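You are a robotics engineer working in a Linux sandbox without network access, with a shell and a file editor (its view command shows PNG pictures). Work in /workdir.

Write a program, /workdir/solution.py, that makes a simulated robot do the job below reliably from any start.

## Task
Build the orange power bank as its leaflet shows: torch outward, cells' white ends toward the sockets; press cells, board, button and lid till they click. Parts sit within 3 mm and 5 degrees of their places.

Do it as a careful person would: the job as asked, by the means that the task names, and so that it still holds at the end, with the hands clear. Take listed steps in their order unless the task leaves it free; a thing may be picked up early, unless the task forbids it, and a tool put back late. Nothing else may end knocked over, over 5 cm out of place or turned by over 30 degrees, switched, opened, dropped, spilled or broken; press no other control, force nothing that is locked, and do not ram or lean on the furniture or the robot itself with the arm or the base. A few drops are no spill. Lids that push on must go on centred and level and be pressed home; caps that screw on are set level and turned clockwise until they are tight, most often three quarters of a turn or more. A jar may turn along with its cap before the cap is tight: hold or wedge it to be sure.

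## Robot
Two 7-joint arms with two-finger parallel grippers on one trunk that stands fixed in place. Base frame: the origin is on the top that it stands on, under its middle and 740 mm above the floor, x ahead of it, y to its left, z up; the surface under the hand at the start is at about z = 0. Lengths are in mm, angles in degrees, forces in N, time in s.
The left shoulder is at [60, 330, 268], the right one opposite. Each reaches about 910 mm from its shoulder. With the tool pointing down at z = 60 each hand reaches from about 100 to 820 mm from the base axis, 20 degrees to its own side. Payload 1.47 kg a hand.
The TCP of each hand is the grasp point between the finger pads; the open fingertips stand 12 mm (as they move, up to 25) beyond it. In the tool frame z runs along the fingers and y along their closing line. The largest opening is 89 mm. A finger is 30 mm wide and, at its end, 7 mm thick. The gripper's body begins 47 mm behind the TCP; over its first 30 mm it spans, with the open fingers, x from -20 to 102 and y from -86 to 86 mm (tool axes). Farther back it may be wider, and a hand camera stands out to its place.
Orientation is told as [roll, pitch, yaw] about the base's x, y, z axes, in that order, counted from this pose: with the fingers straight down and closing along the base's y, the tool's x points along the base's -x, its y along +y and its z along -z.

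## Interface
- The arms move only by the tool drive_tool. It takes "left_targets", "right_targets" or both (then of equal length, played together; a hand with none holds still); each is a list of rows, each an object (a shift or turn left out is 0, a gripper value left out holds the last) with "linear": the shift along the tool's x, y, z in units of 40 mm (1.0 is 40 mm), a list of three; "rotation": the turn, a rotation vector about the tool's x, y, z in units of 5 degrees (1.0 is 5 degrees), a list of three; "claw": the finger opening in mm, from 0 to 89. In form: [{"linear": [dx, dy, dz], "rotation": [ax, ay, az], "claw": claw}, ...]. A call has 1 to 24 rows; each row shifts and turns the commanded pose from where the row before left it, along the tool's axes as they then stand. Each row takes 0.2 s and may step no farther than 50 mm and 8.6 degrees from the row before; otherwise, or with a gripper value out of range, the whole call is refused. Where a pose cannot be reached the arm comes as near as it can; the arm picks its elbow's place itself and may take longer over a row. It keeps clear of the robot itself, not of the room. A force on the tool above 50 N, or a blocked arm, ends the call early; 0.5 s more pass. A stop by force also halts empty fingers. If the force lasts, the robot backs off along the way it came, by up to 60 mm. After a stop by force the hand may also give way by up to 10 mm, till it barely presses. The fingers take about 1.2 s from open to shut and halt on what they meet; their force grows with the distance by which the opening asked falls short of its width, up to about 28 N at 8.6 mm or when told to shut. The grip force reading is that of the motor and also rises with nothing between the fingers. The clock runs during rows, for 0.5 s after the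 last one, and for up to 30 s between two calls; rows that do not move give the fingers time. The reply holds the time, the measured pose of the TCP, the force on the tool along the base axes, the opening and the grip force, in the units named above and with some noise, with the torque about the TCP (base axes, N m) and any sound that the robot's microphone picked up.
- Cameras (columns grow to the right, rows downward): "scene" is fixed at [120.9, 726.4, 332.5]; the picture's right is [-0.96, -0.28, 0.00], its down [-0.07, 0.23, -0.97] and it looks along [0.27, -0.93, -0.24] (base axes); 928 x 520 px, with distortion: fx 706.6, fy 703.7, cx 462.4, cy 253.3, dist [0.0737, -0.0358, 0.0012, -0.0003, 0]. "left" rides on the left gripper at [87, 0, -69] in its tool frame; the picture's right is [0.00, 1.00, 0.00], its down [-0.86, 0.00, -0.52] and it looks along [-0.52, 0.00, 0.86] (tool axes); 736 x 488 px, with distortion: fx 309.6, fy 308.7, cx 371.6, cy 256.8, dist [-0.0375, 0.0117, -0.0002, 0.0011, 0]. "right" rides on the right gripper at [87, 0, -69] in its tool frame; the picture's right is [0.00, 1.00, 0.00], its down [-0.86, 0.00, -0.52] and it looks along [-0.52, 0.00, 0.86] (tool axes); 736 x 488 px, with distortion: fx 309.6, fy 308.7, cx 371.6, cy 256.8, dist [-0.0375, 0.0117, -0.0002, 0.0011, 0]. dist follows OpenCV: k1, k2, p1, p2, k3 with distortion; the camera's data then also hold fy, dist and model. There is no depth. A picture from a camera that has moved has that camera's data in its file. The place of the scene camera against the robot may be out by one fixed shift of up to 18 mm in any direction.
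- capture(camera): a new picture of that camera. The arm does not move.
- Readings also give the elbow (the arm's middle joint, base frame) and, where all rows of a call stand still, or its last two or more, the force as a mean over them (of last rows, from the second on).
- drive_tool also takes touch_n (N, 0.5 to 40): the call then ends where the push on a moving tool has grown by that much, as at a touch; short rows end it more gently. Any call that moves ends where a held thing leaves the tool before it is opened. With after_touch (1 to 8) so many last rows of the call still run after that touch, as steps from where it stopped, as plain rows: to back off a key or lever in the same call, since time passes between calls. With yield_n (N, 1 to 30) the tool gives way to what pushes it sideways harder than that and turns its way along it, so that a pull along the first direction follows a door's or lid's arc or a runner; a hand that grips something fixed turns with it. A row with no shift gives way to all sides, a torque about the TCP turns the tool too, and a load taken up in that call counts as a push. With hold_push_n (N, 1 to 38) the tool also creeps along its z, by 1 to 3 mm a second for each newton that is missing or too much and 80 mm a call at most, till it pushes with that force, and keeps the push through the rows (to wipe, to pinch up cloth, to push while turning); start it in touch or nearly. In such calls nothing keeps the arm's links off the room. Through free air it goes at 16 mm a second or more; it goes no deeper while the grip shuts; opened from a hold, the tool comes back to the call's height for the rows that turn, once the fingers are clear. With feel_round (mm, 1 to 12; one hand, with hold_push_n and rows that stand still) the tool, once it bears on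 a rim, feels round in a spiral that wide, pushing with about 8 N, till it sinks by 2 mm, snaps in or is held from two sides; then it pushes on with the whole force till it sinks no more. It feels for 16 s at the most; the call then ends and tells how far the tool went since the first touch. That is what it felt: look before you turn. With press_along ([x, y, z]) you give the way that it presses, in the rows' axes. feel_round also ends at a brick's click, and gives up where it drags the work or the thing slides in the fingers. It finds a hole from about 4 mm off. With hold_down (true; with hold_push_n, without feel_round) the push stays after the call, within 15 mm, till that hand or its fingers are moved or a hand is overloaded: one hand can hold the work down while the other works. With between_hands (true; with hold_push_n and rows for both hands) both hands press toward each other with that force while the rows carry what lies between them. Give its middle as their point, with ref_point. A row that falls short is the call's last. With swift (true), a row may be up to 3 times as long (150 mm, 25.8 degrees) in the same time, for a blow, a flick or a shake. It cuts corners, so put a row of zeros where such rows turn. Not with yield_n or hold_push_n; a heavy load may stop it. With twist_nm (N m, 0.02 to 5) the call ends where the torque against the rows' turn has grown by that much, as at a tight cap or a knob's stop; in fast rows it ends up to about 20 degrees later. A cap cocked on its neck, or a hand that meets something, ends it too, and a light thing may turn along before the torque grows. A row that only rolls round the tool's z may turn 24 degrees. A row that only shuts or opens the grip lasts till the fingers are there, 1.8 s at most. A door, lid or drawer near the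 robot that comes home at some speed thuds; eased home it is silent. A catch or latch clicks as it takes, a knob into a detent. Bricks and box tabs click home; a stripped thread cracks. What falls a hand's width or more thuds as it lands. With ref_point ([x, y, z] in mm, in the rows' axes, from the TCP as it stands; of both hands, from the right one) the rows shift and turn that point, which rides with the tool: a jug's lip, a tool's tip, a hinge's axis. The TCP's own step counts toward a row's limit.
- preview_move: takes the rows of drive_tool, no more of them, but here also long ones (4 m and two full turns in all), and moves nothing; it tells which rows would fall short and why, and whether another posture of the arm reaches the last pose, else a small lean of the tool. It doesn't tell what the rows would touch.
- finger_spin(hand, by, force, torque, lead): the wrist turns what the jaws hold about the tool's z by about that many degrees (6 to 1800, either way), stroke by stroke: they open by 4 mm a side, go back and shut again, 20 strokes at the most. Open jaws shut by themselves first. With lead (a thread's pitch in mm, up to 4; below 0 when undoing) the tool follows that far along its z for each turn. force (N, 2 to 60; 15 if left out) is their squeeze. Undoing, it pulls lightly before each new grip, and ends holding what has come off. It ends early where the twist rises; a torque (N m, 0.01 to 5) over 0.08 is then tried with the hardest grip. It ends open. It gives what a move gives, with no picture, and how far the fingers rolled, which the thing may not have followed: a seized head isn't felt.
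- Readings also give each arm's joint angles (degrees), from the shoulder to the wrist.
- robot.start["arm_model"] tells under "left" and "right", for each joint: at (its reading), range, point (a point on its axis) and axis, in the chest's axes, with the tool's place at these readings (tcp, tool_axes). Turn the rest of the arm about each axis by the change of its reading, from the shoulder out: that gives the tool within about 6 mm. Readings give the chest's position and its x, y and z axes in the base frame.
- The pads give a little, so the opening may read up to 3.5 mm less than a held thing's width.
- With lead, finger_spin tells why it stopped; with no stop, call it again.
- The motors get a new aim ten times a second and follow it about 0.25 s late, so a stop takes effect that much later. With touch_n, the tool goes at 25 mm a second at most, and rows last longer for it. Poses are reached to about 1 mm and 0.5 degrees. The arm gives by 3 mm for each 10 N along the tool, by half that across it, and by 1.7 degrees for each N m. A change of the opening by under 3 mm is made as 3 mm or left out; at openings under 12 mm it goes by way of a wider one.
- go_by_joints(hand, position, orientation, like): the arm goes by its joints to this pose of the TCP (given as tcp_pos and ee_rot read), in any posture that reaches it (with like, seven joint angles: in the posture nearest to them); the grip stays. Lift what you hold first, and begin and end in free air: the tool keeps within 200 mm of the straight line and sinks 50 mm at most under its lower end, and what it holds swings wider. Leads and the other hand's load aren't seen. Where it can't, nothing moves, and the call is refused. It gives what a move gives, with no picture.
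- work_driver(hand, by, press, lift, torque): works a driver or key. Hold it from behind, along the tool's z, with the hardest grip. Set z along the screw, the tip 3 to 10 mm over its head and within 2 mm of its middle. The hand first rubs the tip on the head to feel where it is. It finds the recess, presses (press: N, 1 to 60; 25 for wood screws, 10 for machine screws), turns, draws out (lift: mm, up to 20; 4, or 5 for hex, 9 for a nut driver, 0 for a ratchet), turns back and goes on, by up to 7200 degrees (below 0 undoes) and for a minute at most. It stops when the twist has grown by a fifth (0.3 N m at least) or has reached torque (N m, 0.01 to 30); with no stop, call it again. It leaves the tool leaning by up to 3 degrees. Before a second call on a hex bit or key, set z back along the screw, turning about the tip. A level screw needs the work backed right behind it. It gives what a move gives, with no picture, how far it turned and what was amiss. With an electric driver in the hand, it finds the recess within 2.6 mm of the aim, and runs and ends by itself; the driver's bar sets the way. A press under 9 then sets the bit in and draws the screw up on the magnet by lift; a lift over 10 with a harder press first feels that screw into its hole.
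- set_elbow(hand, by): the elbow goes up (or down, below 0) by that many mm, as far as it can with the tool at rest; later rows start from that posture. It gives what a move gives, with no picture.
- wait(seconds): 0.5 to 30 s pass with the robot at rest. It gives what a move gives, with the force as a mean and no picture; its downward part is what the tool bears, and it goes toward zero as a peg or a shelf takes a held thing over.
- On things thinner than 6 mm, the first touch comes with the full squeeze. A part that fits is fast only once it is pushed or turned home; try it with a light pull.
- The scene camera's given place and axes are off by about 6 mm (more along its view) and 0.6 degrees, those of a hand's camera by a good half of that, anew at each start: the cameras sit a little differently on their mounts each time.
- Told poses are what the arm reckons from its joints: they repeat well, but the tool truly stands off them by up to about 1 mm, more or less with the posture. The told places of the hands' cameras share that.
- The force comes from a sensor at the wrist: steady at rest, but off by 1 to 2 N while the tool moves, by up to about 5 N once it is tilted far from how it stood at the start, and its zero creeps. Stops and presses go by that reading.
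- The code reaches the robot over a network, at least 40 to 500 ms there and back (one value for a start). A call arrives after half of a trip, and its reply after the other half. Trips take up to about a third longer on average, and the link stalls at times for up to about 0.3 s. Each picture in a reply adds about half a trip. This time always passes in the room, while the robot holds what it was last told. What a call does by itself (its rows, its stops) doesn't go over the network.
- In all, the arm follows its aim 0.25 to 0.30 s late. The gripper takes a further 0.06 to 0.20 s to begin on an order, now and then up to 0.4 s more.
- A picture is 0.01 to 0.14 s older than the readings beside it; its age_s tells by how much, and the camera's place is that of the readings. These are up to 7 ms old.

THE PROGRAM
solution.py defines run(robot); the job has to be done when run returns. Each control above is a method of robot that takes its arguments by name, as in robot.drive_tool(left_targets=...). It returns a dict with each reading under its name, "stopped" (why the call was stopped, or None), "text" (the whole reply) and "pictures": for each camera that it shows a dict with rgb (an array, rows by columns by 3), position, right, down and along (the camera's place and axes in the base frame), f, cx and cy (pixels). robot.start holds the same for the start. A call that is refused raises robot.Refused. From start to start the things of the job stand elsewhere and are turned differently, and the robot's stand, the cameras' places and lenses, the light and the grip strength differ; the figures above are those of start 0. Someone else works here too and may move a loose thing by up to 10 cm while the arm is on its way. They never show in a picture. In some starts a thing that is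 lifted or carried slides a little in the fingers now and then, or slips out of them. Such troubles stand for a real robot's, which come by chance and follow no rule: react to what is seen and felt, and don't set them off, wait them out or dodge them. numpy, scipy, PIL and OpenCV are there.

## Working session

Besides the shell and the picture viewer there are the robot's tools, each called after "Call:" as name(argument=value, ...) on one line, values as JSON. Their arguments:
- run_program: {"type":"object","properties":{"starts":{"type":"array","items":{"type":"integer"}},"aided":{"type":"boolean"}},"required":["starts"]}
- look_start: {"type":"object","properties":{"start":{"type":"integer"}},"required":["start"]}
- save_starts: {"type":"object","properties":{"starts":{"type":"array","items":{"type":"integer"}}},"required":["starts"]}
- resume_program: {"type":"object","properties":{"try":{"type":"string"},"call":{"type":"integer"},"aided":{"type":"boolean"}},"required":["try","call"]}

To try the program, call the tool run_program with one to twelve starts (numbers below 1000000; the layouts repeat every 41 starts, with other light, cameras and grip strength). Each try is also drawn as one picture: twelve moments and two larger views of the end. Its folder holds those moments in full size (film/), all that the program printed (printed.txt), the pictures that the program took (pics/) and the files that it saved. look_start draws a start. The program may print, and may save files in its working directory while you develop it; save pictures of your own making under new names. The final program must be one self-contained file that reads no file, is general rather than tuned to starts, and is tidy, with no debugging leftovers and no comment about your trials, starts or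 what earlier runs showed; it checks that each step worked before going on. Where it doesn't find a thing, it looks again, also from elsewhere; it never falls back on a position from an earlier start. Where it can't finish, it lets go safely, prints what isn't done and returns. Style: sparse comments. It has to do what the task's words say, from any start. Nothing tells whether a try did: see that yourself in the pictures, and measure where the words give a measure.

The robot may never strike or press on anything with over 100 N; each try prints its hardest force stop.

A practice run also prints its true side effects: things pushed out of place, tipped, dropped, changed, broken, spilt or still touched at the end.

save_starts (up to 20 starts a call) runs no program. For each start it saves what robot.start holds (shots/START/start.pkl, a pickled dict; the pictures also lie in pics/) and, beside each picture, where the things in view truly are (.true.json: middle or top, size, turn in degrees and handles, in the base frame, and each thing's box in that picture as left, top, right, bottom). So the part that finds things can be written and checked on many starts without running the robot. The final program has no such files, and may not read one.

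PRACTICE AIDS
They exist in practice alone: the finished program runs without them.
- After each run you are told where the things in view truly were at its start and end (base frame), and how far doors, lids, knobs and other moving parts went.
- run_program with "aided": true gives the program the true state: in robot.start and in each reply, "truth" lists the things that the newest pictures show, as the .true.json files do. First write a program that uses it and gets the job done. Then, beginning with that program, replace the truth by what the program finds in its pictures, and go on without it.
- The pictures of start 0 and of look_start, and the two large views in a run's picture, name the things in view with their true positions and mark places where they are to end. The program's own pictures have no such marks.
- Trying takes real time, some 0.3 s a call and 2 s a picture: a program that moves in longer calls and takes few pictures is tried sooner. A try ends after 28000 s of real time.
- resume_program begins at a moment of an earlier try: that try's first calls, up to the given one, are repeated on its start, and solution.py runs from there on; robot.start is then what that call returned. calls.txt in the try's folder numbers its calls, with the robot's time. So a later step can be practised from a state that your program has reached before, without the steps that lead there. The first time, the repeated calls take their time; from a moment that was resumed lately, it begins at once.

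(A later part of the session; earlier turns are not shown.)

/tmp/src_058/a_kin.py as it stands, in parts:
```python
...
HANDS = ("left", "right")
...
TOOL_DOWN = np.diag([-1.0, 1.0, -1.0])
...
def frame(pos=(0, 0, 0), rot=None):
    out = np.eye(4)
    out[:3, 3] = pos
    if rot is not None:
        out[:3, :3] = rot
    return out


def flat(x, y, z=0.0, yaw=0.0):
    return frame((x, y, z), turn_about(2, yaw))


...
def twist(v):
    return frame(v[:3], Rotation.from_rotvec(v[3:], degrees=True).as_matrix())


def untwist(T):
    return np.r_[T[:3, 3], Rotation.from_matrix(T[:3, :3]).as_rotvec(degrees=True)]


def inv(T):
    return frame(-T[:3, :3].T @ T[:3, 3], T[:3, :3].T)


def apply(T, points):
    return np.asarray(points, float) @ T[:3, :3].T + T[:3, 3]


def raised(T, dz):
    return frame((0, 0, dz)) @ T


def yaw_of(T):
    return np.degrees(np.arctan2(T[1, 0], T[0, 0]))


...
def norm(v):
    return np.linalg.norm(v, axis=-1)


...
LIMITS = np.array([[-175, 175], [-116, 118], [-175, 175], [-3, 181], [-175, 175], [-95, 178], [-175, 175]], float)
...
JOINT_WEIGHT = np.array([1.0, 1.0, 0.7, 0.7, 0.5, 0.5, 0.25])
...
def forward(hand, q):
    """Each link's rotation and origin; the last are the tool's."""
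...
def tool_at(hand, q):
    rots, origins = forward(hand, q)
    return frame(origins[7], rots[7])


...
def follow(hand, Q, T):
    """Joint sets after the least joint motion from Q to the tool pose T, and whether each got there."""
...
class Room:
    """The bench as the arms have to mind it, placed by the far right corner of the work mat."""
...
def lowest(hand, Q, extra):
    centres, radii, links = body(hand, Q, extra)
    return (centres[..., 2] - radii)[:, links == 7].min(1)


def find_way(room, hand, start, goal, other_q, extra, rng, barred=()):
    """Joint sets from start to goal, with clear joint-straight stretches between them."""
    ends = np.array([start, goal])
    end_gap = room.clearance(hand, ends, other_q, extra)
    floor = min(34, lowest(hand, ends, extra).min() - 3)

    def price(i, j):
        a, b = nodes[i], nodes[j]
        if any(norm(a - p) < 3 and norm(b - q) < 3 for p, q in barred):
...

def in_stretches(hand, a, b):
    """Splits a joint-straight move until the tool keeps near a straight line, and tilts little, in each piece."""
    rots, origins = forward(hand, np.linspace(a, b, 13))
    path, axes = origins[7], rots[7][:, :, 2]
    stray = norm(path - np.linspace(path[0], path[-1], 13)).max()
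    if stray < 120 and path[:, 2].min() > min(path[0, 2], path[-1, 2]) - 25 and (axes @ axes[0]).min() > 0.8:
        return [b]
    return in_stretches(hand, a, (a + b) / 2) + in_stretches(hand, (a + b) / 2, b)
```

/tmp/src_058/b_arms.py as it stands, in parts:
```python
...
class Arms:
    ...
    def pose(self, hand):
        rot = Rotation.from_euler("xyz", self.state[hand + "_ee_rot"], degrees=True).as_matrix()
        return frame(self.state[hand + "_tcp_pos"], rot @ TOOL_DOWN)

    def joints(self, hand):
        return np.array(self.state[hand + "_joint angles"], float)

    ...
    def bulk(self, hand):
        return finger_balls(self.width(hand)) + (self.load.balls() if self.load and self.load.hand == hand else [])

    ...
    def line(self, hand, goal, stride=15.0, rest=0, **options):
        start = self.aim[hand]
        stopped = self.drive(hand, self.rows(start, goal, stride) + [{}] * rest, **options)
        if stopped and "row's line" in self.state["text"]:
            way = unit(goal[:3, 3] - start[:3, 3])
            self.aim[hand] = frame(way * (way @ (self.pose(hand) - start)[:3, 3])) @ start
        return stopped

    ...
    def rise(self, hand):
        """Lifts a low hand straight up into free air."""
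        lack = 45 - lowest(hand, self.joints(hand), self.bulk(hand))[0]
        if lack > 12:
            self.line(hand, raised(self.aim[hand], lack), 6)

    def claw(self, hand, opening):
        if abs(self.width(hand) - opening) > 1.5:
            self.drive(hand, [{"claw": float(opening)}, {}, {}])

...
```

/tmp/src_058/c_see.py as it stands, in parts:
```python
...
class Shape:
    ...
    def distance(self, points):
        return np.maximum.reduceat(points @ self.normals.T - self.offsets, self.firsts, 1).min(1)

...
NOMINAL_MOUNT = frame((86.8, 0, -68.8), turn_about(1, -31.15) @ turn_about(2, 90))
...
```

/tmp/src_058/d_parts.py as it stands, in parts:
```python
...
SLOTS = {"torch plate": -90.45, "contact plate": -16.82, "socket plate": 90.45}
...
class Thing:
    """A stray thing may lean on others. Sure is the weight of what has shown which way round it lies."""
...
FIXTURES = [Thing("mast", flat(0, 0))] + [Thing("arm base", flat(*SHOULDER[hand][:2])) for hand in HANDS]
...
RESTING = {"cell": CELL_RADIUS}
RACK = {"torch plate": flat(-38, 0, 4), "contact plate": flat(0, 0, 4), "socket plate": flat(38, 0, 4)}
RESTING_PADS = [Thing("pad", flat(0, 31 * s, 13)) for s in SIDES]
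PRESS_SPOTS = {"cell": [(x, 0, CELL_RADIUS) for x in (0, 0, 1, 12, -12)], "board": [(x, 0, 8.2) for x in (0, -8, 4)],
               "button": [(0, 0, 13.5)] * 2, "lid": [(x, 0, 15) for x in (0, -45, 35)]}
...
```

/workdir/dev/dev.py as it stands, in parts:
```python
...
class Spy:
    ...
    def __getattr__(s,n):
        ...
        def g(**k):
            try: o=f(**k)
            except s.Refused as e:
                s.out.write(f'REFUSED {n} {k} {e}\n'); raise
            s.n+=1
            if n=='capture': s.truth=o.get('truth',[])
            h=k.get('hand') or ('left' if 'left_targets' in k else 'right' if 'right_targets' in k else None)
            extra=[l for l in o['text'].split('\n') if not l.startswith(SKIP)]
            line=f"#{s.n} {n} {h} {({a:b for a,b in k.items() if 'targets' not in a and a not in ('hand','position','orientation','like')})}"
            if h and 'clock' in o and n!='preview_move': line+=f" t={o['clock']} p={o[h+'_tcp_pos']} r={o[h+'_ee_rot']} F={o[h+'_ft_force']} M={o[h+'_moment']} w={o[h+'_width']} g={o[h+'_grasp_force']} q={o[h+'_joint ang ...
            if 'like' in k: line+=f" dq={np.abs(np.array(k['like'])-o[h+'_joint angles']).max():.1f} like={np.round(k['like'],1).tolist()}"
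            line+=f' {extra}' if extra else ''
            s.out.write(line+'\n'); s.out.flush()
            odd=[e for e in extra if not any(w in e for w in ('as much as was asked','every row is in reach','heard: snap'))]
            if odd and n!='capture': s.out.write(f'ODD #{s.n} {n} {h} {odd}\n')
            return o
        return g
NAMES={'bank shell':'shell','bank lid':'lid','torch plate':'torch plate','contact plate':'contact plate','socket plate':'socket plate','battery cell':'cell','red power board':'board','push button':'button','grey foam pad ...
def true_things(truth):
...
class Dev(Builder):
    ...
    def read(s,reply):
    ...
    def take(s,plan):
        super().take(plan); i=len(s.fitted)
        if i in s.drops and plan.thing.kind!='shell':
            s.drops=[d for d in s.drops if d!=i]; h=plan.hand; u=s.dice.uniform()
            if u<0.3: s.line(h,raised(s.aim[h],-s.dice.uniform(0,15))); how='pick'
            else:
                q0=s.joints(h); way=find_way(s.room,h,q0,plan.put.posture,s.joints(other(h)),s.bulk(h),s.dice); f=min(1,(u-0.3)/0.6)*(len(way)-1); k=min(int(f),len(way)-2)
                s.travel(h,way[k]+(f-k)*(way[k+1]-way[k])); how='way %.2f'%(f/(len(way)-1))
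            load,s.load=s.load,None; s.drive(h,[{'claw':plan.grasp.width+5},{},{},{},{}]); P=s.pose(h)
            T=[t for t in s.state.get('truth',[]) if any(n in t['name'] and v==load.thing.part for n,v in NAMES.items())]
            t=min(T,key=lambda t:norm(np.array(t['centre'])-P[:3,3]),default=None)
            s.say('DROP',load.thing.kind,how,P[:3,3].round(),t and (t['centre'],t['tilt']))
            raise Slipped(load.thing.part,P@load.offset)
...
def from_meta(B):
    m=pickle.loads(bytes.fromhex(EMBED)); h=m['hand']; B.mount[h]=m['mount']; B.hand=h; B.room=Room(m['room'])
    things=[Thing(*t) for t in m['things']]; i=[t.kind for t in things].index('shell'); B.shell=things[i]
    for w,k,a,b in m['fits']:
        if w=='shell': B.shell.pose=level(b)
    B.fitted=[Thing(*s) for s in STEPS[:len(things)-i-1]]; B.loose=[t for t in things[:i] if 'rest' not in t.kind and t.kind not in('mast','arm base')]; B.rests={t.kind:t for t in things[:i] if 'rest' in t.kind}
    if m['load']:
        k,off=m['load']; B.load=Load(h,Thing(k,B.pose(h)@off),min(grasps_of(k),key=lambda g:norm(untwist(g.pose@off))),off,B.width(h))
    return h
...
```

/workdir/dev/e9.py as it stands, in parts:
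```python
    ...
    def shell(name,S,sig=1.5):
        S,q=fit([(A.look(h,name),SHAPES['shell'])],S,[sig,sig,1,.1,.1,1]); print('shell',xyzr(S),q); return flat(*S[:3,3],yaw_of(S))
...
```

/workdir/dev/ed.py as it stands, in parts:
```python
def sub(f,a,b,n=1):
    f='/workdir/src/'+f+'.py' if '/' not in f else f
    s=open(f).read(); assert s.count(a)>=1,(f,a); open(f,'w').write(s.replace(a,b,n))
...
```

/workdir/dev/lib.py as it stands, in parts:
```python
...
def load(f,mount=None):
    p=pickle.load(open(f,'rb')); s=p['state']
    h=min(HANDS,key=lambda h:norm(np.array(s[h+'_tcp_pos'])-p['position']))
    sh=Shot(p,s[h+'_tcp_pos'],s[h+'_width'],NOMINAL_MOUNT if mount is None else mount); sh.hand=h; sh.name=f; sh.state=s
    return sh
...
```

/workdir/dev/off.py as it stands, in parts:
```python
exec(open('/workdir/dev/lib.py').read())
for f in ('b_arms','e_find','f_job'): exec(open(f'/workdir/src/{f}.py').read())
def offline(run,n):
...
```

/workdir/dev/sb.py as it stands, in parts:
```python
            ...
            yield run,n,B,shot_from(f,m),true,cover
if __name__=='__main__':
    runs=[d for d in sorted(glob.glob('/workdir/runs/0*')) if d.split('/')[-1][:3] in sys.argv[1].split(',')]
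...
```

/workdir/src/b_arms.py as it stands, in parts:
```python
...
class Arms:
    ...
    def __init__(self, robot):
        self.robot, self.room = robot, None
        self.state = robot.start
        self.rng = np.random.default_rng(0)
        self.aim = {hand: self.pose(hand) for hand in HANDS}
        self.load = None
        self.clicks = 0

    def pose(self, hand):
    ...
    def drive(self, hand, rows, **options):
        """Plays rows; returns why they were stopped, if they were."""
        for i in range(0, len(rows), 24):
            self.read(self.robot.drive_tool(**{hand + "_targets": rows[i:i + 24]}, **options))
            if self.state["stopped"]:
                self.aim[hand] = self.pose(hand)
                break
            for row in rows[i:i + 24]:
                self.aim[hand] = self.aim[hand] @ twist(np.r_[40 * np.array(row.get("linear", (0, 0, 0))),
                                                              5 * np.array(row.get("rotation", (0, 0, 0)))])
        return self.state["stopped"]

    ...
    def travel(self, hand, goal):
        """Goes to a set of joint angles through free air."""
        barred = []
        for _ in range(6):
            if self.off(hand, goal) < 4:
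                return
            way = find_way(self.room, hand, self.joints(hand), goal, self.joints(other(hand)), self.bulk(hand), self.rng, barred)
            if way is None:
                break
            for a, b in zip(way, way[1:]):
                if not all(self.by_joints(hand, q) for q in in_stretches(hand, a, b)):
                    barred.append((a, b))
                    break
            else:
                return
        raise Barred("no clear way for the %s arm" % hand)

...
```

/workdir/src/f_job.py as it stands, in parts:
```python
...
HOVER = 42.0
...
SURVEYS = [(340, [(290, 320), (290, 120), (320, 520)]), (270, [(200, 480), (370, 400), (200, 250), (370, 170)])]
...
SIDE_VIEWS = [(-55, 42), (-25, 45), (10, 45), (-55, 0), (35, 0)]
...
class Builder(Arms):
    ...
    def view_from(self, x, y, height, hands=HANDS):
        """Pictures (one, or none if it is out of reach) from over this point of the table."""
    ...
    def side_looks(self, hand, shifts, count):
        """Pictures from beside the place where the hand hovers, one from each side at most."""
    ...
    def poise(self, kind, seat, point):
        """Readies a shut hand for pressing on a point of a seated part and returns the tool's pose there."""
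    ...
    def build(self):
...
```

```bash
cd /workdir; cat > dev/kin.py <<'E'
"""Kinematic dry run of the whole job on random layouts."""
import pickle,sys,time,os,traceback
os.environ['OMP_NUM_THREADS']=os.environ['OPENBLAS_NUM_THREADS']='1'
SRC=os.environ.get('SRC','/workdir/src')
for f in ('a_kin','b_arms','c_see','d_parts','e_find','f_job'): exec(open(f'{SRC}/{f}.py').read())
np.set_printoptions(precision=1,suppress=True,linewidth=200)
LAY=pickle.load(open('/workdir/dev/layouts.pkl','rb'))
class Fake:
    class Refused(Exception): pass
    def __init__(s):
        s.q={'left':np.array([43.0,-15.3,-5.4,119.2,-1.5,75.9,-141.7]),'right':np.array([19.3,-25.1,-3.4,132.8,-1.5,72.5,-163.3])}
        s.w={h:89. for h in HANDS}; s.n=0; s.path=0; s.start=s.reply(); s.short=0
    def reply(s,stopped=None):
        s.n+=1; o={'stopped':stopped,'text':''}
        for h in HANDS:
            T=tool_at(h,s.q[h]); o[h+'_tcp_pos']=T[:3,3]; o[h+'_ee_rot']=Rotation.from_matrix(T[:3,:3]@TOOL_DOWN).as_euler('xyz',degrees=True)
            o[h+'_joint angles']=s.q[h]; o[h+'_width']=s.w[h]; o[h+'_grasp_force']=20; o[h+'_ft_force']=[0,0,0]
        return o
    def wait(s,seconds): return s.reply()
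    def preview_move(s,**k): return {'text':''}
    def drive_tool(s,left_targets=None,right_targets=None,**k):
        h='left' if left_targets else 'right'; T=tool_at(h,s.q[h])
        for row in left_targets or right_targets:
            T=T@twist(np.r_[40*np.array(row.get('linear',(0,0,0))),5*np.array(row.get('rotation',(0,0,0)))])
            if 'claw' in row: s.w[h]=row['claw']
        Q,ok=follow(h,s.q[h],T); s.q[h]=Q[0]; s.short+=not ok[0]
        return s.reply()
    def go_by_joints(s,hand,position,orientation,like):
        s.path+=norm((np.array(like)-s.q[hand])*JOINT_WEIGHT); s.q[hand]=np.array(like); return s.reply()
def layout(seed,cramp=False):
    r=np.random.default_rng(seed); (front,right),things=LAY[int(r.integers(20))]
    new=r.choice([-420,-420,-420,-470,-520,-620,-670,-720]); room=Room((front,new))
    things=[Thing(k,frame((0,new-right,0))@p) for k,p in things if k not in('mast','arm base')]
    fixed=[t for t in things if t.kind not in('shell','lid','cell','button')]; out=list(fixed)
    for kind in ('shell','lid','cell','cell','cell','cell','button'):
        for _ in range(5000):
            x=r.uniform(50,front-15 if kind!='shell' else 370 if not cramp else 170); y=new+r.uniform(15,590 if kind!='shell' else 520)
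            if kind=='shell' and not cramp and r.uniform()<.5: x=r.uniform(200,370)
            t=Thing(kind,flat(x,y,RESTING.get(kind,0),r.uniform(0,360))); P=apply(t.pose,t.shape.points[::3])
            if P[:,0].max()<front+15 and P[:,1].min()>new-25 and norm(t.pose[:2,3]-[60,-330])>160 and norm(t.pose[:2,3])>135 and all(o.shape.distance(apply(inv(o.pose),P)).min()>(45 if o in FIXTURES else 22) for o in out+FIXTURES): break
        out.append(t)
    return room,out
class Sim(Builder):
    verbose=False
    def __init__(s,room,things):
        super().__init__(Fake()); s.room=room; s.events=[]; s.worst=0; s.slow=0
        s.shell=[t for t in things if t.kind=='shell'][0]; s.rests={t.kind:t for t in things if 'rest' in t.kind}
        s.loose=[t for t in things if t.kind!='shell' and 'rest' not in t.kind]; s.first=True; s.fitlog=[]
    def note(s,what,kind,*a):
        if what=='again': s.events.append('%d:%s'%(len(s.fitted),str(kind)[:34]))
        if what=='plan' and (kind.startswith('shell') or kind.startswith('relay')) and a[0].hand: s.events.append('%d:%s'%(len(s.fitted),kind))
        if s.verbose and what in('plan','again'): print(what,kind,*( (a[0].hand,round(a[0].cost),a[0].hand and a[0].pick.posture,a[0].hand and a[0].put.posture) if what=='plan' and a[0].hand else ()),flush=True)
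    def look(s,hand): return Thing('pad',np.eye(4))
    def calibrate(s,hand): s.mount[hand]=NOMINAL_MOUNT
    def held(s,shot): return []
    def survey(s):
        s.rise(s.hand)
        for x,y in SURVEYS[0][1]: s.view_from(x,s.room.mat_right+y,SURVEYS[0][0])
        s.stale=False
    def sight(s,hand,thing): s.side_looks(hand,SIDE_VIEWS,1+(thing.part in SLOTS))
    def sight_shell(s,*a): pass
    def sight_load(s,*a): pass
    def check_pads(s,*a): pass
    def check(s,*a): pass
    def in_slot(s,seat): return True
    def grip(s,hand,thing,grasp,opening):
        s.line(hand,thing.pose@grasp.pose); s.claw(hand,grasp.width); return inv(grasp.pose)
    def lower(s,goal,entry,stop): s.line(s.load.hand,raised(goal,max(stop,0))); return max(stop,0)
    def hook_on(s,goal,end): s.line(s.load.hand,goal); return 0
    def press(s,kind,seat):
        if kind in PRESS_SPOTS: goal=s.poise(kind,seat,PRESS_SPOTS[kind][0]); s.line(s.hand,raised(goal,HOVER))
    def go(s,hand,posture):
        t=time.process_time()
        try: super().go(hand,posture)
        finally: s.slow=max(s.slow,time.process_time()-t)
        s.fitlog.append((hand,posture))
Thing.among=lambda s,*a:s
def dry(seed,cramp=False,verbose=False):
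    room,things=layout(seed,cramp); B=Sim(room,things); B.verbose=verbose; t=time.process_time(); p0=B.shell.pose
    try: B.build(); res='ok'
    except Trouble as e: res='FAIL %s'%e
    except Exception: res='CRASH '+traceback.format_exc()[-600:]
    flips=sum(q[5]<0 or abs(q[4])>100 for h,q in B.fitlog); ev=collections.Counter(B.events)
    print(seed,res,'| room %d shell %s %d -> %s %d | cpu %d slow %d path %d flips %d/%d short %d |'%(room.mat_right,p0[:2,3].round(),yaw_of(p0),B.shell.pose[:2,3].round(),yaw_of(B.shell.pose),time.process_time()-t,B.slow,B.robot.path,flips,len(B.fitlog),B.robot.short),', '.join(k+(' x%d'%n if n>1 else '') for k,n in ev.items()),flush=True)
    return B
if __name__=='__main__':
    a,b=int(sys.argv[1]),int(sys.argv[2])
    for seed in range(a,b): dry(seed,seed>=1000,len(sys.argv)>3)
E
mkdir -p /tmp/base; cp src/*.py /tmp/base/; (SRC=/tmp/base timeout 550 python3 dev/kin.py 0 12 > /tmp/k0.txt 2>&1 &  SRC=/tmp/base timeout 550 python3 dev/kin.py 1000 1012 > /tmp/k1.txt 2>&1; wait); cat /tmp/k0.txt /tmp/k1.txt | cut -c1-330
```

```text
0 FAIL the socket plate had to be pushed clear | room -620 shell [ 370. -294.] -6 -> [ 370. -294.] -6 | cpu 127 slow 0 path 7017 flips 1/84 short 38 | 0:relay, 1:relay, 2:the socket plate had to be pushed  x19
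1 ok | room -520 shell [ 334. -233.] 109 -> [ 334. -233.] 109 | cpu 29 slow 0 path 3342 flips 3/29 short 0 | 
2 FAIL the socket plate had to be pushed clear | room -420 shell [ 215. -105.] 157 -> [ 215. -105.] 157 | cpu 100 slow 0 path 7466 flips 0/84 short 0 | 0:relay, 1:relay, 2:the socket plate had to be pushed  x19
3 FAIL the torch plate cannot be brought to its place | room -420 shell [152. -93.] 37 -> [152. -93.] 37 | cpu 57 slow 0 path 5597 flips 0/57 short 0 | 0:the torch plate cannot be brought  x19
4 ok | room -720 shell [ 334. -464.] -5 -> [ 334. -464.] -5 | cpu 26 slow 0 path 2341 flips 1/28 short 0 | 
5 ok | room -670 shell [ 326. -374.] -117 -> [ 326. -374.] -117 | cpu 21 slow 0 path 2618 flips 0/28 short 0 | 
6 ok | room -520 shell [ 271. -209.] -40 -> [ 271. -209.] -40 | cpu 25 slow 0 path 3262 flips 0/29 short 0 | 
7 ok | room -620 shell [ 356. -345.] -133 -> [ 356. -345.] -133 | cpu 22 slow 0 path 2972 flips 0/28 short 0 | 
8 ok | room -420 shell [ 218. -184.] 172 -> [ 218. -184.] 172 | cpu 25 slow 0 path 2234 flips 0/28 short 0 | 
9 ok | room -670 shell [ 247. -356.] 116 -> [ 247. -356.] 116 | cpu 30 slow 4 path 3960 flips 5/28 short 7 | 
10 ok | room -720 shell [ 286. -441.] 116 -> [ 286. -441.] 116 | cpu 20 slow 0 path 2810 flips 3/28 short 0 | 
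1000 ok | room -520 shell [ 168. -167.] 100 -> [ 168. -167.] 100 | cpu 26 slow 0 path 3266 flips 1/31 short 0 | 0:relay
1001 ok | room -520 shell [  97. -108.] -110 -> [ 117. -108.] -125 | cpu 30 slow 0 path 4024 flips 3/31 short 0 | 0:shell 20 0 -15
1002 ok | room -470 shell [  85. -127.] 11 -> [  85. -127.] 11 | cpu 28 slow 0 path 2673 flips 0/28 short 0 | 
1003 ok | room -420 shell [164.  68.] 91 -> [164.  68.] 91 | cpu 26 slow 0 path 3208 flips 1/29 short 0 | 
1004 ok | room -420 shell [ 120. -115.] -112 -> [ 120. -115.] -127 | cpu 28 slow 0 path 2938 flips 0/31 short 0 | 0:shell 0 0 -15
1005 ok | room -420 shell [ 150. -146.] 8 -> [ 150. -146.] 8 | cpu 29 slow 0 path 2655 flips 0/28 short 0 | 
1006 ok | room -420 shell [ 154. -154.] -179 -> [ 154. -154.] -179 | cpu 25 slow 0 path 3037 flips 1/30 short 0 | 
1007 ok | room -420 shell [148. -80.] 70 -> [148. -80.] 70 | cpu 31 slow 0 path 2962 flips 0/29 short 0 | 
1008 ok | room -420 shell [147. -40.] -104 -> [ 147. -120.] -89 | cpu 33 slow 0 path 2851 flips 1/31 short 0 | 0:shell 0 -80 15
1009 ok | room -420 shell [149. -97.] -157 -> [149. -97.] -157 | cpu 25 slow 0 path 3317 flips 1/29 short 0 | 
1010 ok | room -420 shell [160.  -1.] -103 -> [160.  -1.] -103 | cpu 29 slow 0 path 2613 flips 0/29 short 0 | 
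1011 ok | room -420 shell [ 140. -110.] -154 -> [ 140. -110.] -154 | cpu 22 slow 0 path 2286 flips 0/28 short 0 | 
```

```bash
cd /workdir; cat > /tmp/t2.py <<'E'
import sys; sys.argv=['x']
exec(open('/workdir/dev/kin.py').read().replace("__name__=='__main__'","False"))
for seed in (0,2,3):
    room,th=layout(seed); print(seed,room.front,room.mat_right,[(t.kind,t.pose[:2,3].round().tolist(),round(yaw_of(t.pose))) for t in th if 'plate' in t.kind or t.kind in('shell','lid')])
for s,(r,th) in sorted(LAY.items()):
    print(s,[(k,p[:2,3].round().tolist(),round(yaw_of(p)),round(norm(p[:2,3]-[60,-330]))) for k,p in th if k=='plate rest'])
E
python3 /tmp/t2.py
```

```text
0 503.0 -620 [('plate rest', [168.0, -479.0], -102), ('torch plate', [448.0, -394.0], -179), ('contact plate', [375.0, -395.0], -179), ('socket plate', [267.0, -396.0], -179), ('shell', [370.0, -294.0], -7), ('lid', [440.0, -68.0], 129)]
2 503.0 -420 [('plate rest', [144.0, -268.0], -93), ('torch plate', [372.0, -59.0], -101), ('contact plate', [358.0, -131.0], -101), ('socket plate', [338.0, -236.0], -101), ('shell', [215.0, -105.0], 158), ('lid', [476.0, -65.0], -84)]
3 503.0 -420 [('plate rest', [144.0, -268.0], -93), ('torch plate', [372.0, -59.0], -101), ('contact plate', [358.0, -131.0], -101), ('socket plate', [338.0, -236.0], -101), ('shell', [152.0, -93.0], 38), ('lid', [136.0, 131.0], 88)]
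0 [('plate rest', [201.0, -310.0], -85, 143)]
1 [('plate rest', [223.0, -373.0], -98, 168)]
2 [('plate rest', [253.0, -307.0], -96, 194)]
3 [('plate rest', [210.0, -544.0], -103, 261)]
4 [('plate rest', [194.0, -237.0], -87, 163)]
5 [('plate rest', [246.0, -575.0], -89, 308)]
6 [('plate rest', [242.0, -342.0], -105, 182)]
7 [('plate rest', [208.0, -292.0], -78, 152)]
8 [('plate rest', [185.0, -397.0], -87, 142)]
9 [('plate rest', [170.0, -291.0], -95, 117)]
10 [('plate rest', [186.0, -283.0], -64, 135)]
11 [('plate rest', [205.0, -281.0], -88, 153)]
12 [('plate rest', [233.0, -240.0], -97, 195)]
13 [('plate rest', [253.0, -296.0], -87, 196)]
14 [('plate rest', [273.0, -295.0], -93, 216)]
15 [('plate rest', [241.0, -279.0], -87, 188)]
16 [('plate rest', [144.0, -464.0], -93, 158)]
17 [('plate rest', [168.0, -478.0], -102, 183)]
18 [('plate rest', [236.0, -309.0], -95, 177)]
19 [('plate rest', [255.0, -293.0], -103, 198)]
```

```bash
cd /workdir; python3 - <<'E'
import pickle,numpy as np
exec(open('/workdir/src/a_kin.py').read())
L=pickle.load(open('/workdir/dev/layouts.pkl','rb'))
for s in (0,1,2):
    d={}
    for k,p in L[s][1]: d.setdefault(k,[]).append(p)
    for a,b in (('plate rest','torch plate'),('plate rest','contact plate'),('board rest','board'),('pad rest','pad')):
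        print(s,b,[np.round(untwist(inv(d[a][0])@p),1).tolist() for p in d[b]], round(yaw_of(d[a][0])))
    print([(k,round(p[2,3],1)) for k,p in L[s][1] if k in('lid','button','cell','cell rest')])
E
```

```text
0 torch plate [[-37.8, -0.9, 4.0, 0.0, -0.0, 0.4]] -85
0 contact plate [[-0.0, 0.0, 4.0, 0.0, 0.0, 0.1]] -85
0 board [[0.8, 0.0, 13.0, 0.0, 0.0, 0.0]] -81
0 pad [[0.2, -30.9, 13.0, 0.0, 0.0, 0.3], [0.4, 31.2, 13.0, -0.0, 0.0, 0.7]] 91
[('lid', np.float64(-0.0)), ('cell', np.float64(10.2)), ('cell', np.float64(9.6)), ('cell', np.float64(9.9)), ('cell', np.float64(10.0)), ('button', np.float64(0.0)), ('cell rest', np.float64(-0.0))]
1 torch plate [[-37.8, -0.2, 4.1, 0.0, -0.0, -0.6]] -98
1 contact plate [[0.0, -0.0, 3.8, 0.0, -0.0, -0.1]] -98
1 board [[0.8, -0.0, 13.0, 0.0, 0.0, 0.0]] -76
1 pad [[0.3, -30.6, 13.0, 0.0, -0.0, 0.1], [0.8, 31.1, 13.0, 0.0, -0.0, -0.3]] 93
[('lid', np.float64(0.0)), ('cell', np.float64(10.2)), ('cell', np.float64(9.6)), ('cell', np.float64(10.1)), ('cell', np.float64(10.0)), ('button', np.float64(0.0)), ('cell rest', np.float64(0.0))]
2 torch plate [[-237.7, -143.8, 3.3, 0.0, 0.0, 10.6]] -96
2 contact plate [[-165.3, -130.2, 3.3, 0.0, 0.0, 10.6]] -96
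2 board [[-68.4, -280.0, 10.2, 0.0, 0.0, -14.9]] -71
2 pad [[-255.9, -276.5, 21.9, -0.0, -0.0, 9.7], [-184.4, -264.3, 21.9, -0.0, -0.0, 9.7]] -95
[('lid', np.float64(-0.1)), ('cell rest', np.float64(-0.2)), ('cell', np.float64(12.7)), ('cell', np.float64(12.7)), ('cell', np.float64(12.7)), ('cell', np.float64(12.7)), ('button', np.float64(13.7))]
```

```bash
cd /workdir; python3 - <<'E'
s=open('dev/kin.py').read()
a=s.index('def layout'); b=s.index("    for kind in ('shell','lid'")
s=s[:a]+'''def layout(seed,cramp=False):
    r=np.random.default_rng(seed); front=r.choice([505,505,505,505,455])
    new=r.choice([-420,-420,-420,-470,-520,-620,-670,-720]); room=Room((front,new)); d=front-505
    out=[Thing('cell rest',flat(305+d,new+465,0,-90))]
    for kind,xs,ys in (('plate rest',(140,275),(80,270)),('board rest',(235,440),(95,275)),('pad rest',(310,465),(30,235))):
        for _ in range(5000):
            t=Thing(kind,flat(r.uniform(*xs)+d*(kind!='plate rest'),new+r.uniform(*ys),0,-90+r.uniform(-24,24))); P=apply(t.pose,t.shape.points[::3])
            if norm(t.pose[:2,3]-[60,-330])>115 and all(o.shape.distance(apply(inv(o.pose),P)).min()>20 for o in out+FIXTURES): break
        out.append(t)
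        out+=[Thing(k,t.pose@p) for k,p in RACK.items()] if kind=='plate rest' else [Thing('board',t.pose@flat(.8,0,13))] if kind=='board rest' else [Thing('pad',t.pose@p.pose) for p in RESTING_PADS]
'''+s[b:]
open('dev/kin.py','w').write(s)
E
(SRC=/tmp/base nohup python3 dev/kin.py 0 60 > /tmp/k0.txt 2>&1 &  SRC=/tmp/base nohup python3 dev/kin.py 1000 1060 > /tmp/k1.txt 2>&1 &) ; sleep 570; cat /tmp/k0.txt /tmp/k1.txt | cut -c1-330
```

```text
0 ok | room -620 shell [ 360. -598.] -6 -> [ 360. -598.] -6 | cpu 37 slow 2 path 2947 flips 2/28 short 0 | 
1 ok | room -520 shell [ 227. -232.] -10 -> [ 227. -232.] -10 | cpu 29 slow 0 path 2978 flips 1/29 short 0 | 
2 ok | room -420 shell [336. -95.] 179 -> [336. -95.] 179 | cpu 24 slow 0 path 2281 flips 0/29 short 0 | 
3 ok | room -420 shell [359. -90.] -10 -> [359. -90.] -10 | cpu 26 slow 0 path 2111 flips 0/28 short 0 | 
4 ok | room -720 shell [ 275. -660.] 133 -> [ 275. -660.] 133 | cpu 24 slow 0 path 2328 flips 1/28 short 0 | 
5 ok | room -670 shell [ 347. -376.] 100 -> [ 347. -376.] 100 | cpu 23 slow 0 path 2662 flips 0/28 short 0 | 
6 ok | room -520 shell [ 332. -475.] 157 -> [ 332. -475.] 157 | cpu 35 slow 0 path 3004 flips 2/31 short 0 | 0:relay
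7 ok | room -620 shell [ 344. -271.] -19 -> [ 344. -271.] -19 | cpu 24 slow 0 path 3053 flips 3/28 short 0 | 
8 ok | room -420 shell [  54. -145.] -3 -> [  54. -145.] -3 | cpu 55 slow 21 path 3096 flips 0/33 short 0 | 0:no clear way for the left arm, 0:the torch plate cannot be put in a
9 ok | room -670 shell [ 301. -496.] 107 -> [ 301. -496.] 107 | cpu 34 slow 0 path 2767 flips 3/28 short 0 | 
10 ok | room -720 shell [ 192. -632.] 137 -> [ 192. -632.] 137 | cpu 26 slow 0 path 2712 flips 1/28 short 0 | 
11 ok | room -420 shell [ 336. -106.] -47 -> [ 336. -106.] -47 | cpu 29 slow 0 path 2653 flips 0/29 short 0 | 
12 ok | room -420 shell [336. -54.] -164 -> [336. -54.] -164 | cpu 23 slow 0 path 2880 flips 0/30 short 0 | 
13 ok | room -670 shell [  88. -542.] -99 -> [  88. -562.] -114 | cpu 34 slow 0 path 2969 flips 1/30 short 0 | 0:shell 0 -20 -15
14 ok | room -670 shell [  52. -580.] -109 -> [  52. -580.] -109 | cpu 38 slow 2 path 3404 flips 7/28 short 0 | 
15 ok | room -620 shell [ 279. -255.] 0 -> [ 279. -255.] 0 | cpu 35 slow 0 path 3376 flips 6/28 short 0 | 
16 ok | room -520 shell [ 224. -222.] 138 -> [ 224. -222.] 138 | cpu 28 slow 1 path 3698 flips 6/29 short 0 | 
1000 ok | room -520 shell [158. -13.] 55 -> [158. -33.] 70 | cpu 26 slow 0 path 3151 flips 0/31 short 0 | 0:shell 0 -20 15
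```

```bash
sleep 560; cat /tmp/k0.txt /tmp/k1.txt | tail -n +18 | cut -c1-330
```

```text
17 ok | room -670 shell [ 311. -337.] -164 -> [ 311. -337.] -164 | cpu 24 slow 0 path 3425 flips 3/30 short 0 | 
18 ok | room -470 shell [ 239. -120.] 25 -> [ 239. -120.] 25 | cpu 33 slow 0 path 2790 flips 0/29 short 0 | 
19 ok | room -470 shell [216. -94.] -179 -> [216. -94.] -179 | cpu 20 slow 0 path 2760 flips 1/29 short 0 | 
20 ok | room -420 shell [188. -85.] 34 -> [188. -85.] 34 | cpu 27 slow 0 path 2503 flips 0/28 short 0 | 
21 ok | room -670 shell [ 115. -569.] 99 -> [ 115. -569.] 99 | cpu 35 slow 0 path 3071 flips 3/29 short 0 | 
22 ok | room -420 shell [ 224. -349.] 117 -> [ 244. -329.] 132 | cpu 33 slow 0 path 3321 flips 2/31 short 0 | 0:shell 20 20 15
23 ok | room -620 shell [ 299. -252.] 11 -> [ 299. -252.] 11 | cpu 27 slow 0 path 3151 flips 2/29 short 0 | 
24 ok | room -420 shell [ 236. -128.] 178 -> [ 236. -128.] 178 | cpu 26 slow 0 path 2055 flips 0/28 short 0 | 
25 ok | room -420 shell [251. -99.] 145 -> [251. -99.] 145 | cpu 24 slow 0 path 2827 flips 1/29 short 0 | 
26 ok | room -470 shell [ 333. -122.] 170 -> [ 333. -122.] 170 | cpu 16 slow 0 path 2227 flips 0/29 short 0 | 
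27 ok | room -620 shell [  86. -155.] 4 -> [  86. -155.] 4 | cpu 31 slow 0 path 4350 flips 2/28 short 0 | 
1000 ok | room -520 shell [158. -13.] 55 -> [158. -33.] 70 | cpu 26 slow 0 path 3151 flips 0/31 short 0 | 0:shell 0 -20 15
```

```bash
cd /workdir; pkill -f dev/kin.py; (SRC=/tmp/base timeout 150 python3 dev/kin.py 28 29 v > /tmp/k0.txt 2>&1 &  SRC=/tmp/base timeout 150 python3 dev/kin.py 1001 1002 v > /tmp/k1.txt 2>&1; wait) ; cat /tmp/k0.txt; echo; cat /tmp/k1.txt | cut -c1-330
```

```text
plan torch plate right 100 [   6.5  -41.3  -35.4  173.8  -31.8   46.5 -156. ] [ 59.5 -36.   -0.4 175.4  -0.3  40.7 -52. ]
plan contact plate right 130 [   4.2  -44.1  -43.9  172.7  -39.4   49.6 -160. ] [ 153.8  -33.8  -59.8  161.8  137.5  -45.4 -160. ]
plan socket plate right 154 [ 40.3 -41.4 -60.1 162.9 121.  -43.5  52. ] [-149.   -61.   -74.3  162.   126.6  -69.6 -104. ]
plan cell left 67 [ 51.9  25.2  -2.  110.4   1.2  44.5 -44. ] [ 73.5  13.8   7.1 126.9  -2.7  39.4 104. ]
again no clear way for the right arm
plan cell left 81 [ 46.2  26.8   5.3 107.9  -3.3  45.5 -40. ] [ 80.9  13.3  -1.9 127.4   0.7  39.2 100. ]
again no clear way for the right arm
plan cell left 81 [ 48.8  23.6   0.3 112.7  -0.2  43.6 -44. ] [ 66.7  14.7  15.6 126.2  -6.1  39.8 108. ]

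plan shell -40 -40 -45 left 40 [ 22.5  21.5  62.5 133.2 -30.   40.5  -4. ] [ 29.   34.2  64.4 123.5 -42.4  48.8 -36. ]
plan torch plate right 183 [-20.9 -38.8   1.6 174.3  -0.9  68.5  -4. ] [  17.2   -9.1    9.5  164.5 -129.8  -34.  -132. ]
plan contact plate right 203 [  56.7   46.5 -111.8  162.8 -138.9  -55.9  100. ] [  49.6  -21.2   12.4  165.3 -152.1  -31.   -76. ]
plan socket plate right 213 [ 14.4 -35.3 -48.1 167.  142.4 -44.9  16. ] [-153.7  -44.8  -61.8  165.2  129.   -53.  -104. ]
plan cell left 91 [ 60.5  22.1   6.6 115.4  -3.7  42.7  12. ] [ 31.2  16.6  53.7 131.8 -20.9  40.1 124. ]
again no clear way for the right arm
plan cell left 91 [  42.    24.3   26.2  115.   -15.2   43.9 -160. ] [ 24.7  19.9  60.4 131.4 -26.4  41.6 -52. ]
again no clear way for the right arm
plan cell left 97 [ 53.5 -14.5   9.9 161.    4.5  33.3 -64. ] [ 31.2  16.6  53.7 131.8 -20.9  40.1 -56. ]
```

```bash
cd /workdir; cat dev/ed.py; python3 - <<'E'
exec(open('/workdir/dev/ed.py').read())
s=open('src/a_kin.py').read()
a=s.index('def find_way'); b=s.index('def in_stretches')
s=s[:a]+'''def shortest_way(nodes, surcharge):
    """The cheapest chain from the first node to the second; a stretch is priced only when its turn comes."""
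    N = np.array(nodes)
    length = norm((N[:, None] - N) * JOINT_WEIGHT) + 12
    done, heap, checks = {}, [(0.0, 0.0, 0, None, True)], 0
    while heap and 1 not in done and checks < 1500:
        _, cost, i, parent, checked = heapq.heappop(heap)
        if i in done:
            continue
        if not checked:
            checks += 1
            cost += surcharge(N[parent], N[i])
            if np.isfinite(cost):
                heapq.heappush(heap, (cost + 1.5 * length[i, 1] * (i != 1), cost, i, parent, True))
            continue
        done[i] = parent
        for j in range(len(N)):
            if j not in done:
                total = cost + length[i, j]
                heapq.heappush(heap, (total + 1.5 * length[j, 1] * (j != 1), total, j, i, False))
    way, i = [], 1 if 1 in done else None
    while i is not None:
        way.append(N[i])
        i = done[i]
    return way[::-1]


def find_way(room, hand, start, goal, other_q, extra, rng, trail, barred):
    """Joint sets from start to goal, with clear joint-straight stretches between them. The trail is where the arm has been."""
    def clearance(Q):
        return room.clearance(hand, Q, other_q, extra)

    def search(nodes, tight):
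        """Less room than usual will do near the tight joint sets."""
        def surcharge(a, b):
            Q = np.linspace(a, b, 3 + int(norm((b - a) * JOINT_WEIGHT) / 2))
            if any(norm(a - p) < 3 and norm(b - q) < 3 for p, q in barred) or lowest(hand, Q, extra).min() < floor:
                return np.inf
            need = np.minimum(16, (tight_gaps - 2 + 0.25 * norm((Q[:, None] - tight) * JOINT_WEIGHT)).min(1))
            if (clearance(Q[::6]) < need[::6]).any() or (clearance(Q) < need).any():
                return np.inf
            return 150 * max(0, forward(hand, Q)[0][7][:, 2, 2].max() + 0.9)

        tight_gaps = clearance(tight)
        return shortest_way(nodes, surcharge)

    def scatter(spread):
        lifted = [follow(hand, q, raised(tool_at(hand, q), part * spread)) for q in ends for part in (0.5, 2, 4)]
        mix = rng.uniform(0, 1, (1500, 7)) * 0.4 + rng.uniform(-0.1, 0.7, (1500, 1))
        Q = np.clip(start + mix * (goal - start) + rng.normal(0, spread * 0.5, (1500, 7)), LIMITS[:, 0] + 4, LIMITS[:, 1] - 4)
        rots, origins = forward(hand, Q)
        ok = (origins[7][:, 2] > 100) & (origins[7][:, 2] < 750) & (origins[7][:, 0] > -420)
        Q = Q[ok][np.argsort(rots[7][ok, 2, 2] + rng.uniform(0, spread / 100, ok.sum()))][:300]
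        return [q[0] for q, reached in lifted if reached[0]] + list(Q[clearance(Q) > 25][:70])

    ends = [start, goal]
    floor = min(34, lowest(hand, ends, extra).min() - 3)
    nodes, way = ends, search(ends, ends)
    for spread in (25, 45, 70, 100):
        if not way:
            nodes = nodes + scatter(spread)
            way = search(nodes, ends)
        if not way and spread == 25:
            known = ends + [q for q in trail if clearance(q)[0] > 4]
            way = search(known, known)
    return way


'''+s[b:]
open('src/a_kin.py','w').write(s)
sub('b_arms','''        self.load = None
        self.clicks = 0
''','''        self.trail = {hand: collections.deque(maxlen=40) for hand in HANDS}
        self.load = None
        self.clicks = 0
''')
sub('b_arms','''        barred = []
        for _ in range(6):''','''        barred, trail = [], self.trail[hand]
        for _ in range(6):''')
sub('b_arms','''self.bulk(hand), self.rng, barred)
            if way is None:
                break
''','''self.bulk(hand), self.rng, trail, barred)
            if not way:
                break
            for q in way:
                if all(norm((q - known) * JOINT_WEIGHT) > 3 for known in trail):
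                    trail.append(q)
''')
E
sed -i 's/s.bulk(h),s.dice); f=min/s.bulk(h),s.dice,(),()); f=min/' dev/dev.py
(timeout 300 python3 dev/kin.py 28 29 v > /tmp/k0.txt 2>&1 &  timeout 300 python3 dev/kin.py 1001 1002 v > /tmp/k1.txt 2>&1; wait) ; cat /tmp/k0.txt; echo; cat /tmp/k1.txt | cut -c1-330
```

```text
def sub(f,a,b,n=1):
    f='/workdir/src/'+f+'.py' if '/' not in f else f
    s=open(f).read(); assert s.count(a)>=1,(f,a); open(f,'w').write(s.replace(a,b,n))
def cut(f,a,b,new):
    f='/workdir/src/'+f+'.py' if '/' not in f else f
    s=open(f).read(); i=s.index(a); j=s.index(b,i+1) if b else len(s); open(f,'w').write(s[:i]+new+s[j:])
plan torch plate right 100 [   6.5  -41.3  -35.4  173.8  -31.8   46.5 -156. ] [ 59.5 -36.   -0.4 175.4  -0.3  40.7 -52. ]
plan contact plate right 130 [   4.2  -44.1  -43.9  172.7  -39.4   49.6 -160. ] [ 153.8  -33.8  -59.8  161.8  137.5  -45.4 -160. ]
plan socket plate right 154 [ 40.3 -41.4 -60.1 162.9 121.  -43.5  52. ] [-149.   -61.   -74.3  162.   126.6  -69.6 -104. ]
plan cell left 67 [ 51.9  25.2  -2.  110.4   1.2  44.5 -44. ] [ 73.5  13.8   7.1 126.9  -2.7  39.4 104. ]
plan cell left 118 [  59.4   64.     2.3   45.2    3.    64.4 -128. ] [ 75.3  27.3   3.9 103.6   1.   63.9 100. ]
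plan cell left 117 [ 52.6  57.7  -0.6  54.8   0.6  67.5 156. ] [ 56.6  22.8  31.5 117.8 -17.   43.8 120. ]
plan cell right 157 [-15.8 -14.6  -3.6 161.3  -1.6  33.2  84. ] [  88.3  -37.     5.5  173.5   -1.8   57.6 -108. ]
plan board right 184 [  37.8    2.2  -59.5  142.7    3.2   36.3 -128. ] [155.6 -26.1 -37.3 165.5 154.7 -38.6 -60. ]
plan button right 192 [ 122.9   36.2 -122.6  165.8   44.5   45.3  -24. ] [155.1 -27.6 -36.5 165.1 154.8 -40.4 120. ]
plan pad right 107 [  85.9   -3.6 -131.2  142.5   -4.8   35.2 -124. ] [ 151.5   50.1 -110.2  160.  -123.   -59.2  -28. ]
plan pad right 123 [  89.3    7.4 -139.4  151.9    8.6   34.  -140. ] [151.5 -30.5 -48.6 163.7 146.  -42.9 -68. ]
plan lid right 123 [  52.7   36.9 -118.5  165.2   47.7   45.6  -72. ] [150.6 -29.8 -53.8 162.5 143.4 -42.3 108. ]
28 ok | room -670 shell [  92. -167.] -158 -> [  92. -167.] -158 | cpu 28 slow 3 path 4501 flips 8/28 short 0 | 

plan shell -40 -40 -45 left 40 [ 22.5  21.5  62.5 133.2 -30.   40.5  -4. ] [ 29.   34.2  64.4 123.5 -42.4  48.8 -36. ]
plan torch plate right 183 [-20.9 -38.8   1.6 174.3  -0.9  68.5  -4. ] [  17.2   -9.1    9.5  164.5 -129.8  -34.  -132. ]
plan contact plate right 203 [  56.7   46.5 -111.8  162.8 -138.9  -55.9  100. ] [  49.6  -21.2   12.4  165.3 -152.1  -31.   -76. ]
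plan socket plate right 213 [ 14.4 -35.3 -48.1 167.  142.4 -44.9  16. ] [-153.7  -44.8  -61.8  165.2  129.   -53.  -104. ]
plan cell left 91 [ 60.5  22.1   6.6 115.4  -3.7  42.7  12. ] [ 31.2  16.6  53.7 131.8 -20.9  40.1 124. ]
plan cell left 104 [ 64.8 -14.3  -2.3 161.1  -1.   33.2 -60. ] [ 67.8  23.3  15.4 110.9  -2.   61.  -72. ]
plan cell left 77 [ 58.4  57.7   1.8  54.9  -1.6  67.5 -56. ] [ 44.   26.5  50.3 120.4 -28.6  45.7 136. ]
plan cell right 166 [ 16.4  -5.8 -28.1 151.8  -5.   33.4 -72. ] [ 98.  -40.8   2.6 175.4  -0.3  53.2  76. ]
plan board left 89 [71.5 33.7  4.5 95.1 -3.2 51.4 -0. ] [ 44.1  34.8  58.5 115.9 -38.7  51.2 -32. ]
plan button left 69 [  65.1   50.6    0.7   67.8   -0.7   61.7 -100. ] [ 42.9  34.7  60.1 115.7 -38.7  52.2 -32. ]
plan pad left 72 [ 66.9  58.1   9.2  57.1  -1.6  55.  -32. ] [ 61.1   9.6  19.  133.   14.7  35.9 -88. ]
plan pad left 111 [ 54.9  60.   20.   60.3  -2.4  42.8 -40. ] [ 21.5  25.6  63.2 132.9   1.1  28.4 -76. ]
plan lid left 64 [ 45.8  24.2   5.9 113.3  -3.6  42.7 -60. ] [ 26.7  34.3  67.5 123.2 -42.3  50.7 144. ]
1001 ok | room -520 shell [  97. -108.] -110 -> [  57. -148.] -155 | cpu 40 slow 3 path 3973 flips 5/31 short 0 | 0:shell -40 -40 -45
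```

```bash
cd /workdir; grep -h "plan shell" runs/0[4-7]*/log.txt | grep -v none | cut -c1-60 | awk '{print $5,$6,$7}' | sort | uniq -c | sort -rn | head -20; python3 - <<'E'
s=open('dev/kin.py').read()
s=s.replace("Thing.among=","""    carry=0; tours=()
    def travel(s,hand,goal):
        s.leg=[]; super().travel(hand,goal)
        if s.load and s.load.hand==hand and s.leg:
            P=np.vstack(s.leg); L=norm(np.diff(P,axis=0)).sum(); s.carry+=L
            if L>750 or P[:,0].min()<-40 or P[:,2].max()>250: s.events.append('TOUR %d:%s L%d x%d z%d'%(len(s.fitted),s.load.thing.kind[:4],L,P[:,0].min(),P[:,2].max()))
    leg=[]
    def by_joints(s,hand,q,splits=3):
        s.leg.append(np.array([tool_at(hand,s.joints(hand))[:3,3],tool_at(hand,q)[:3,3]])); return super().by_joints(hand,q,splits)
Thing.among=""")
s=s.replace("short %d |'","short %d carry %d |'").replace("B.robot.short),","B.robot.short,B.carry),")
open('dev/kin.py','w').write(s)
E
rm -rf /tmp/base; mkdir /tmp/base; cp src/*.py /tmp/base
(SRC=/tmp/base nohup python3 dev/kin.py 0 60 > /tmp/k0.txt 2>&1 &  SRC=/tmp/base nohup python3 dev/kin.py 1000 1060 > /tmp/k1.txt 2>&1 &) ; sleep 560
```

```text
      9 20 20 15
      8 -20 0 0
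      3 -40 0 -45
      2 20 0 0
      2 0 -20 0
      1 40 20 0
      1 0 20 0
      1 0 -40 0
```

```bash
sleep 575
```

```text
(no output)
```

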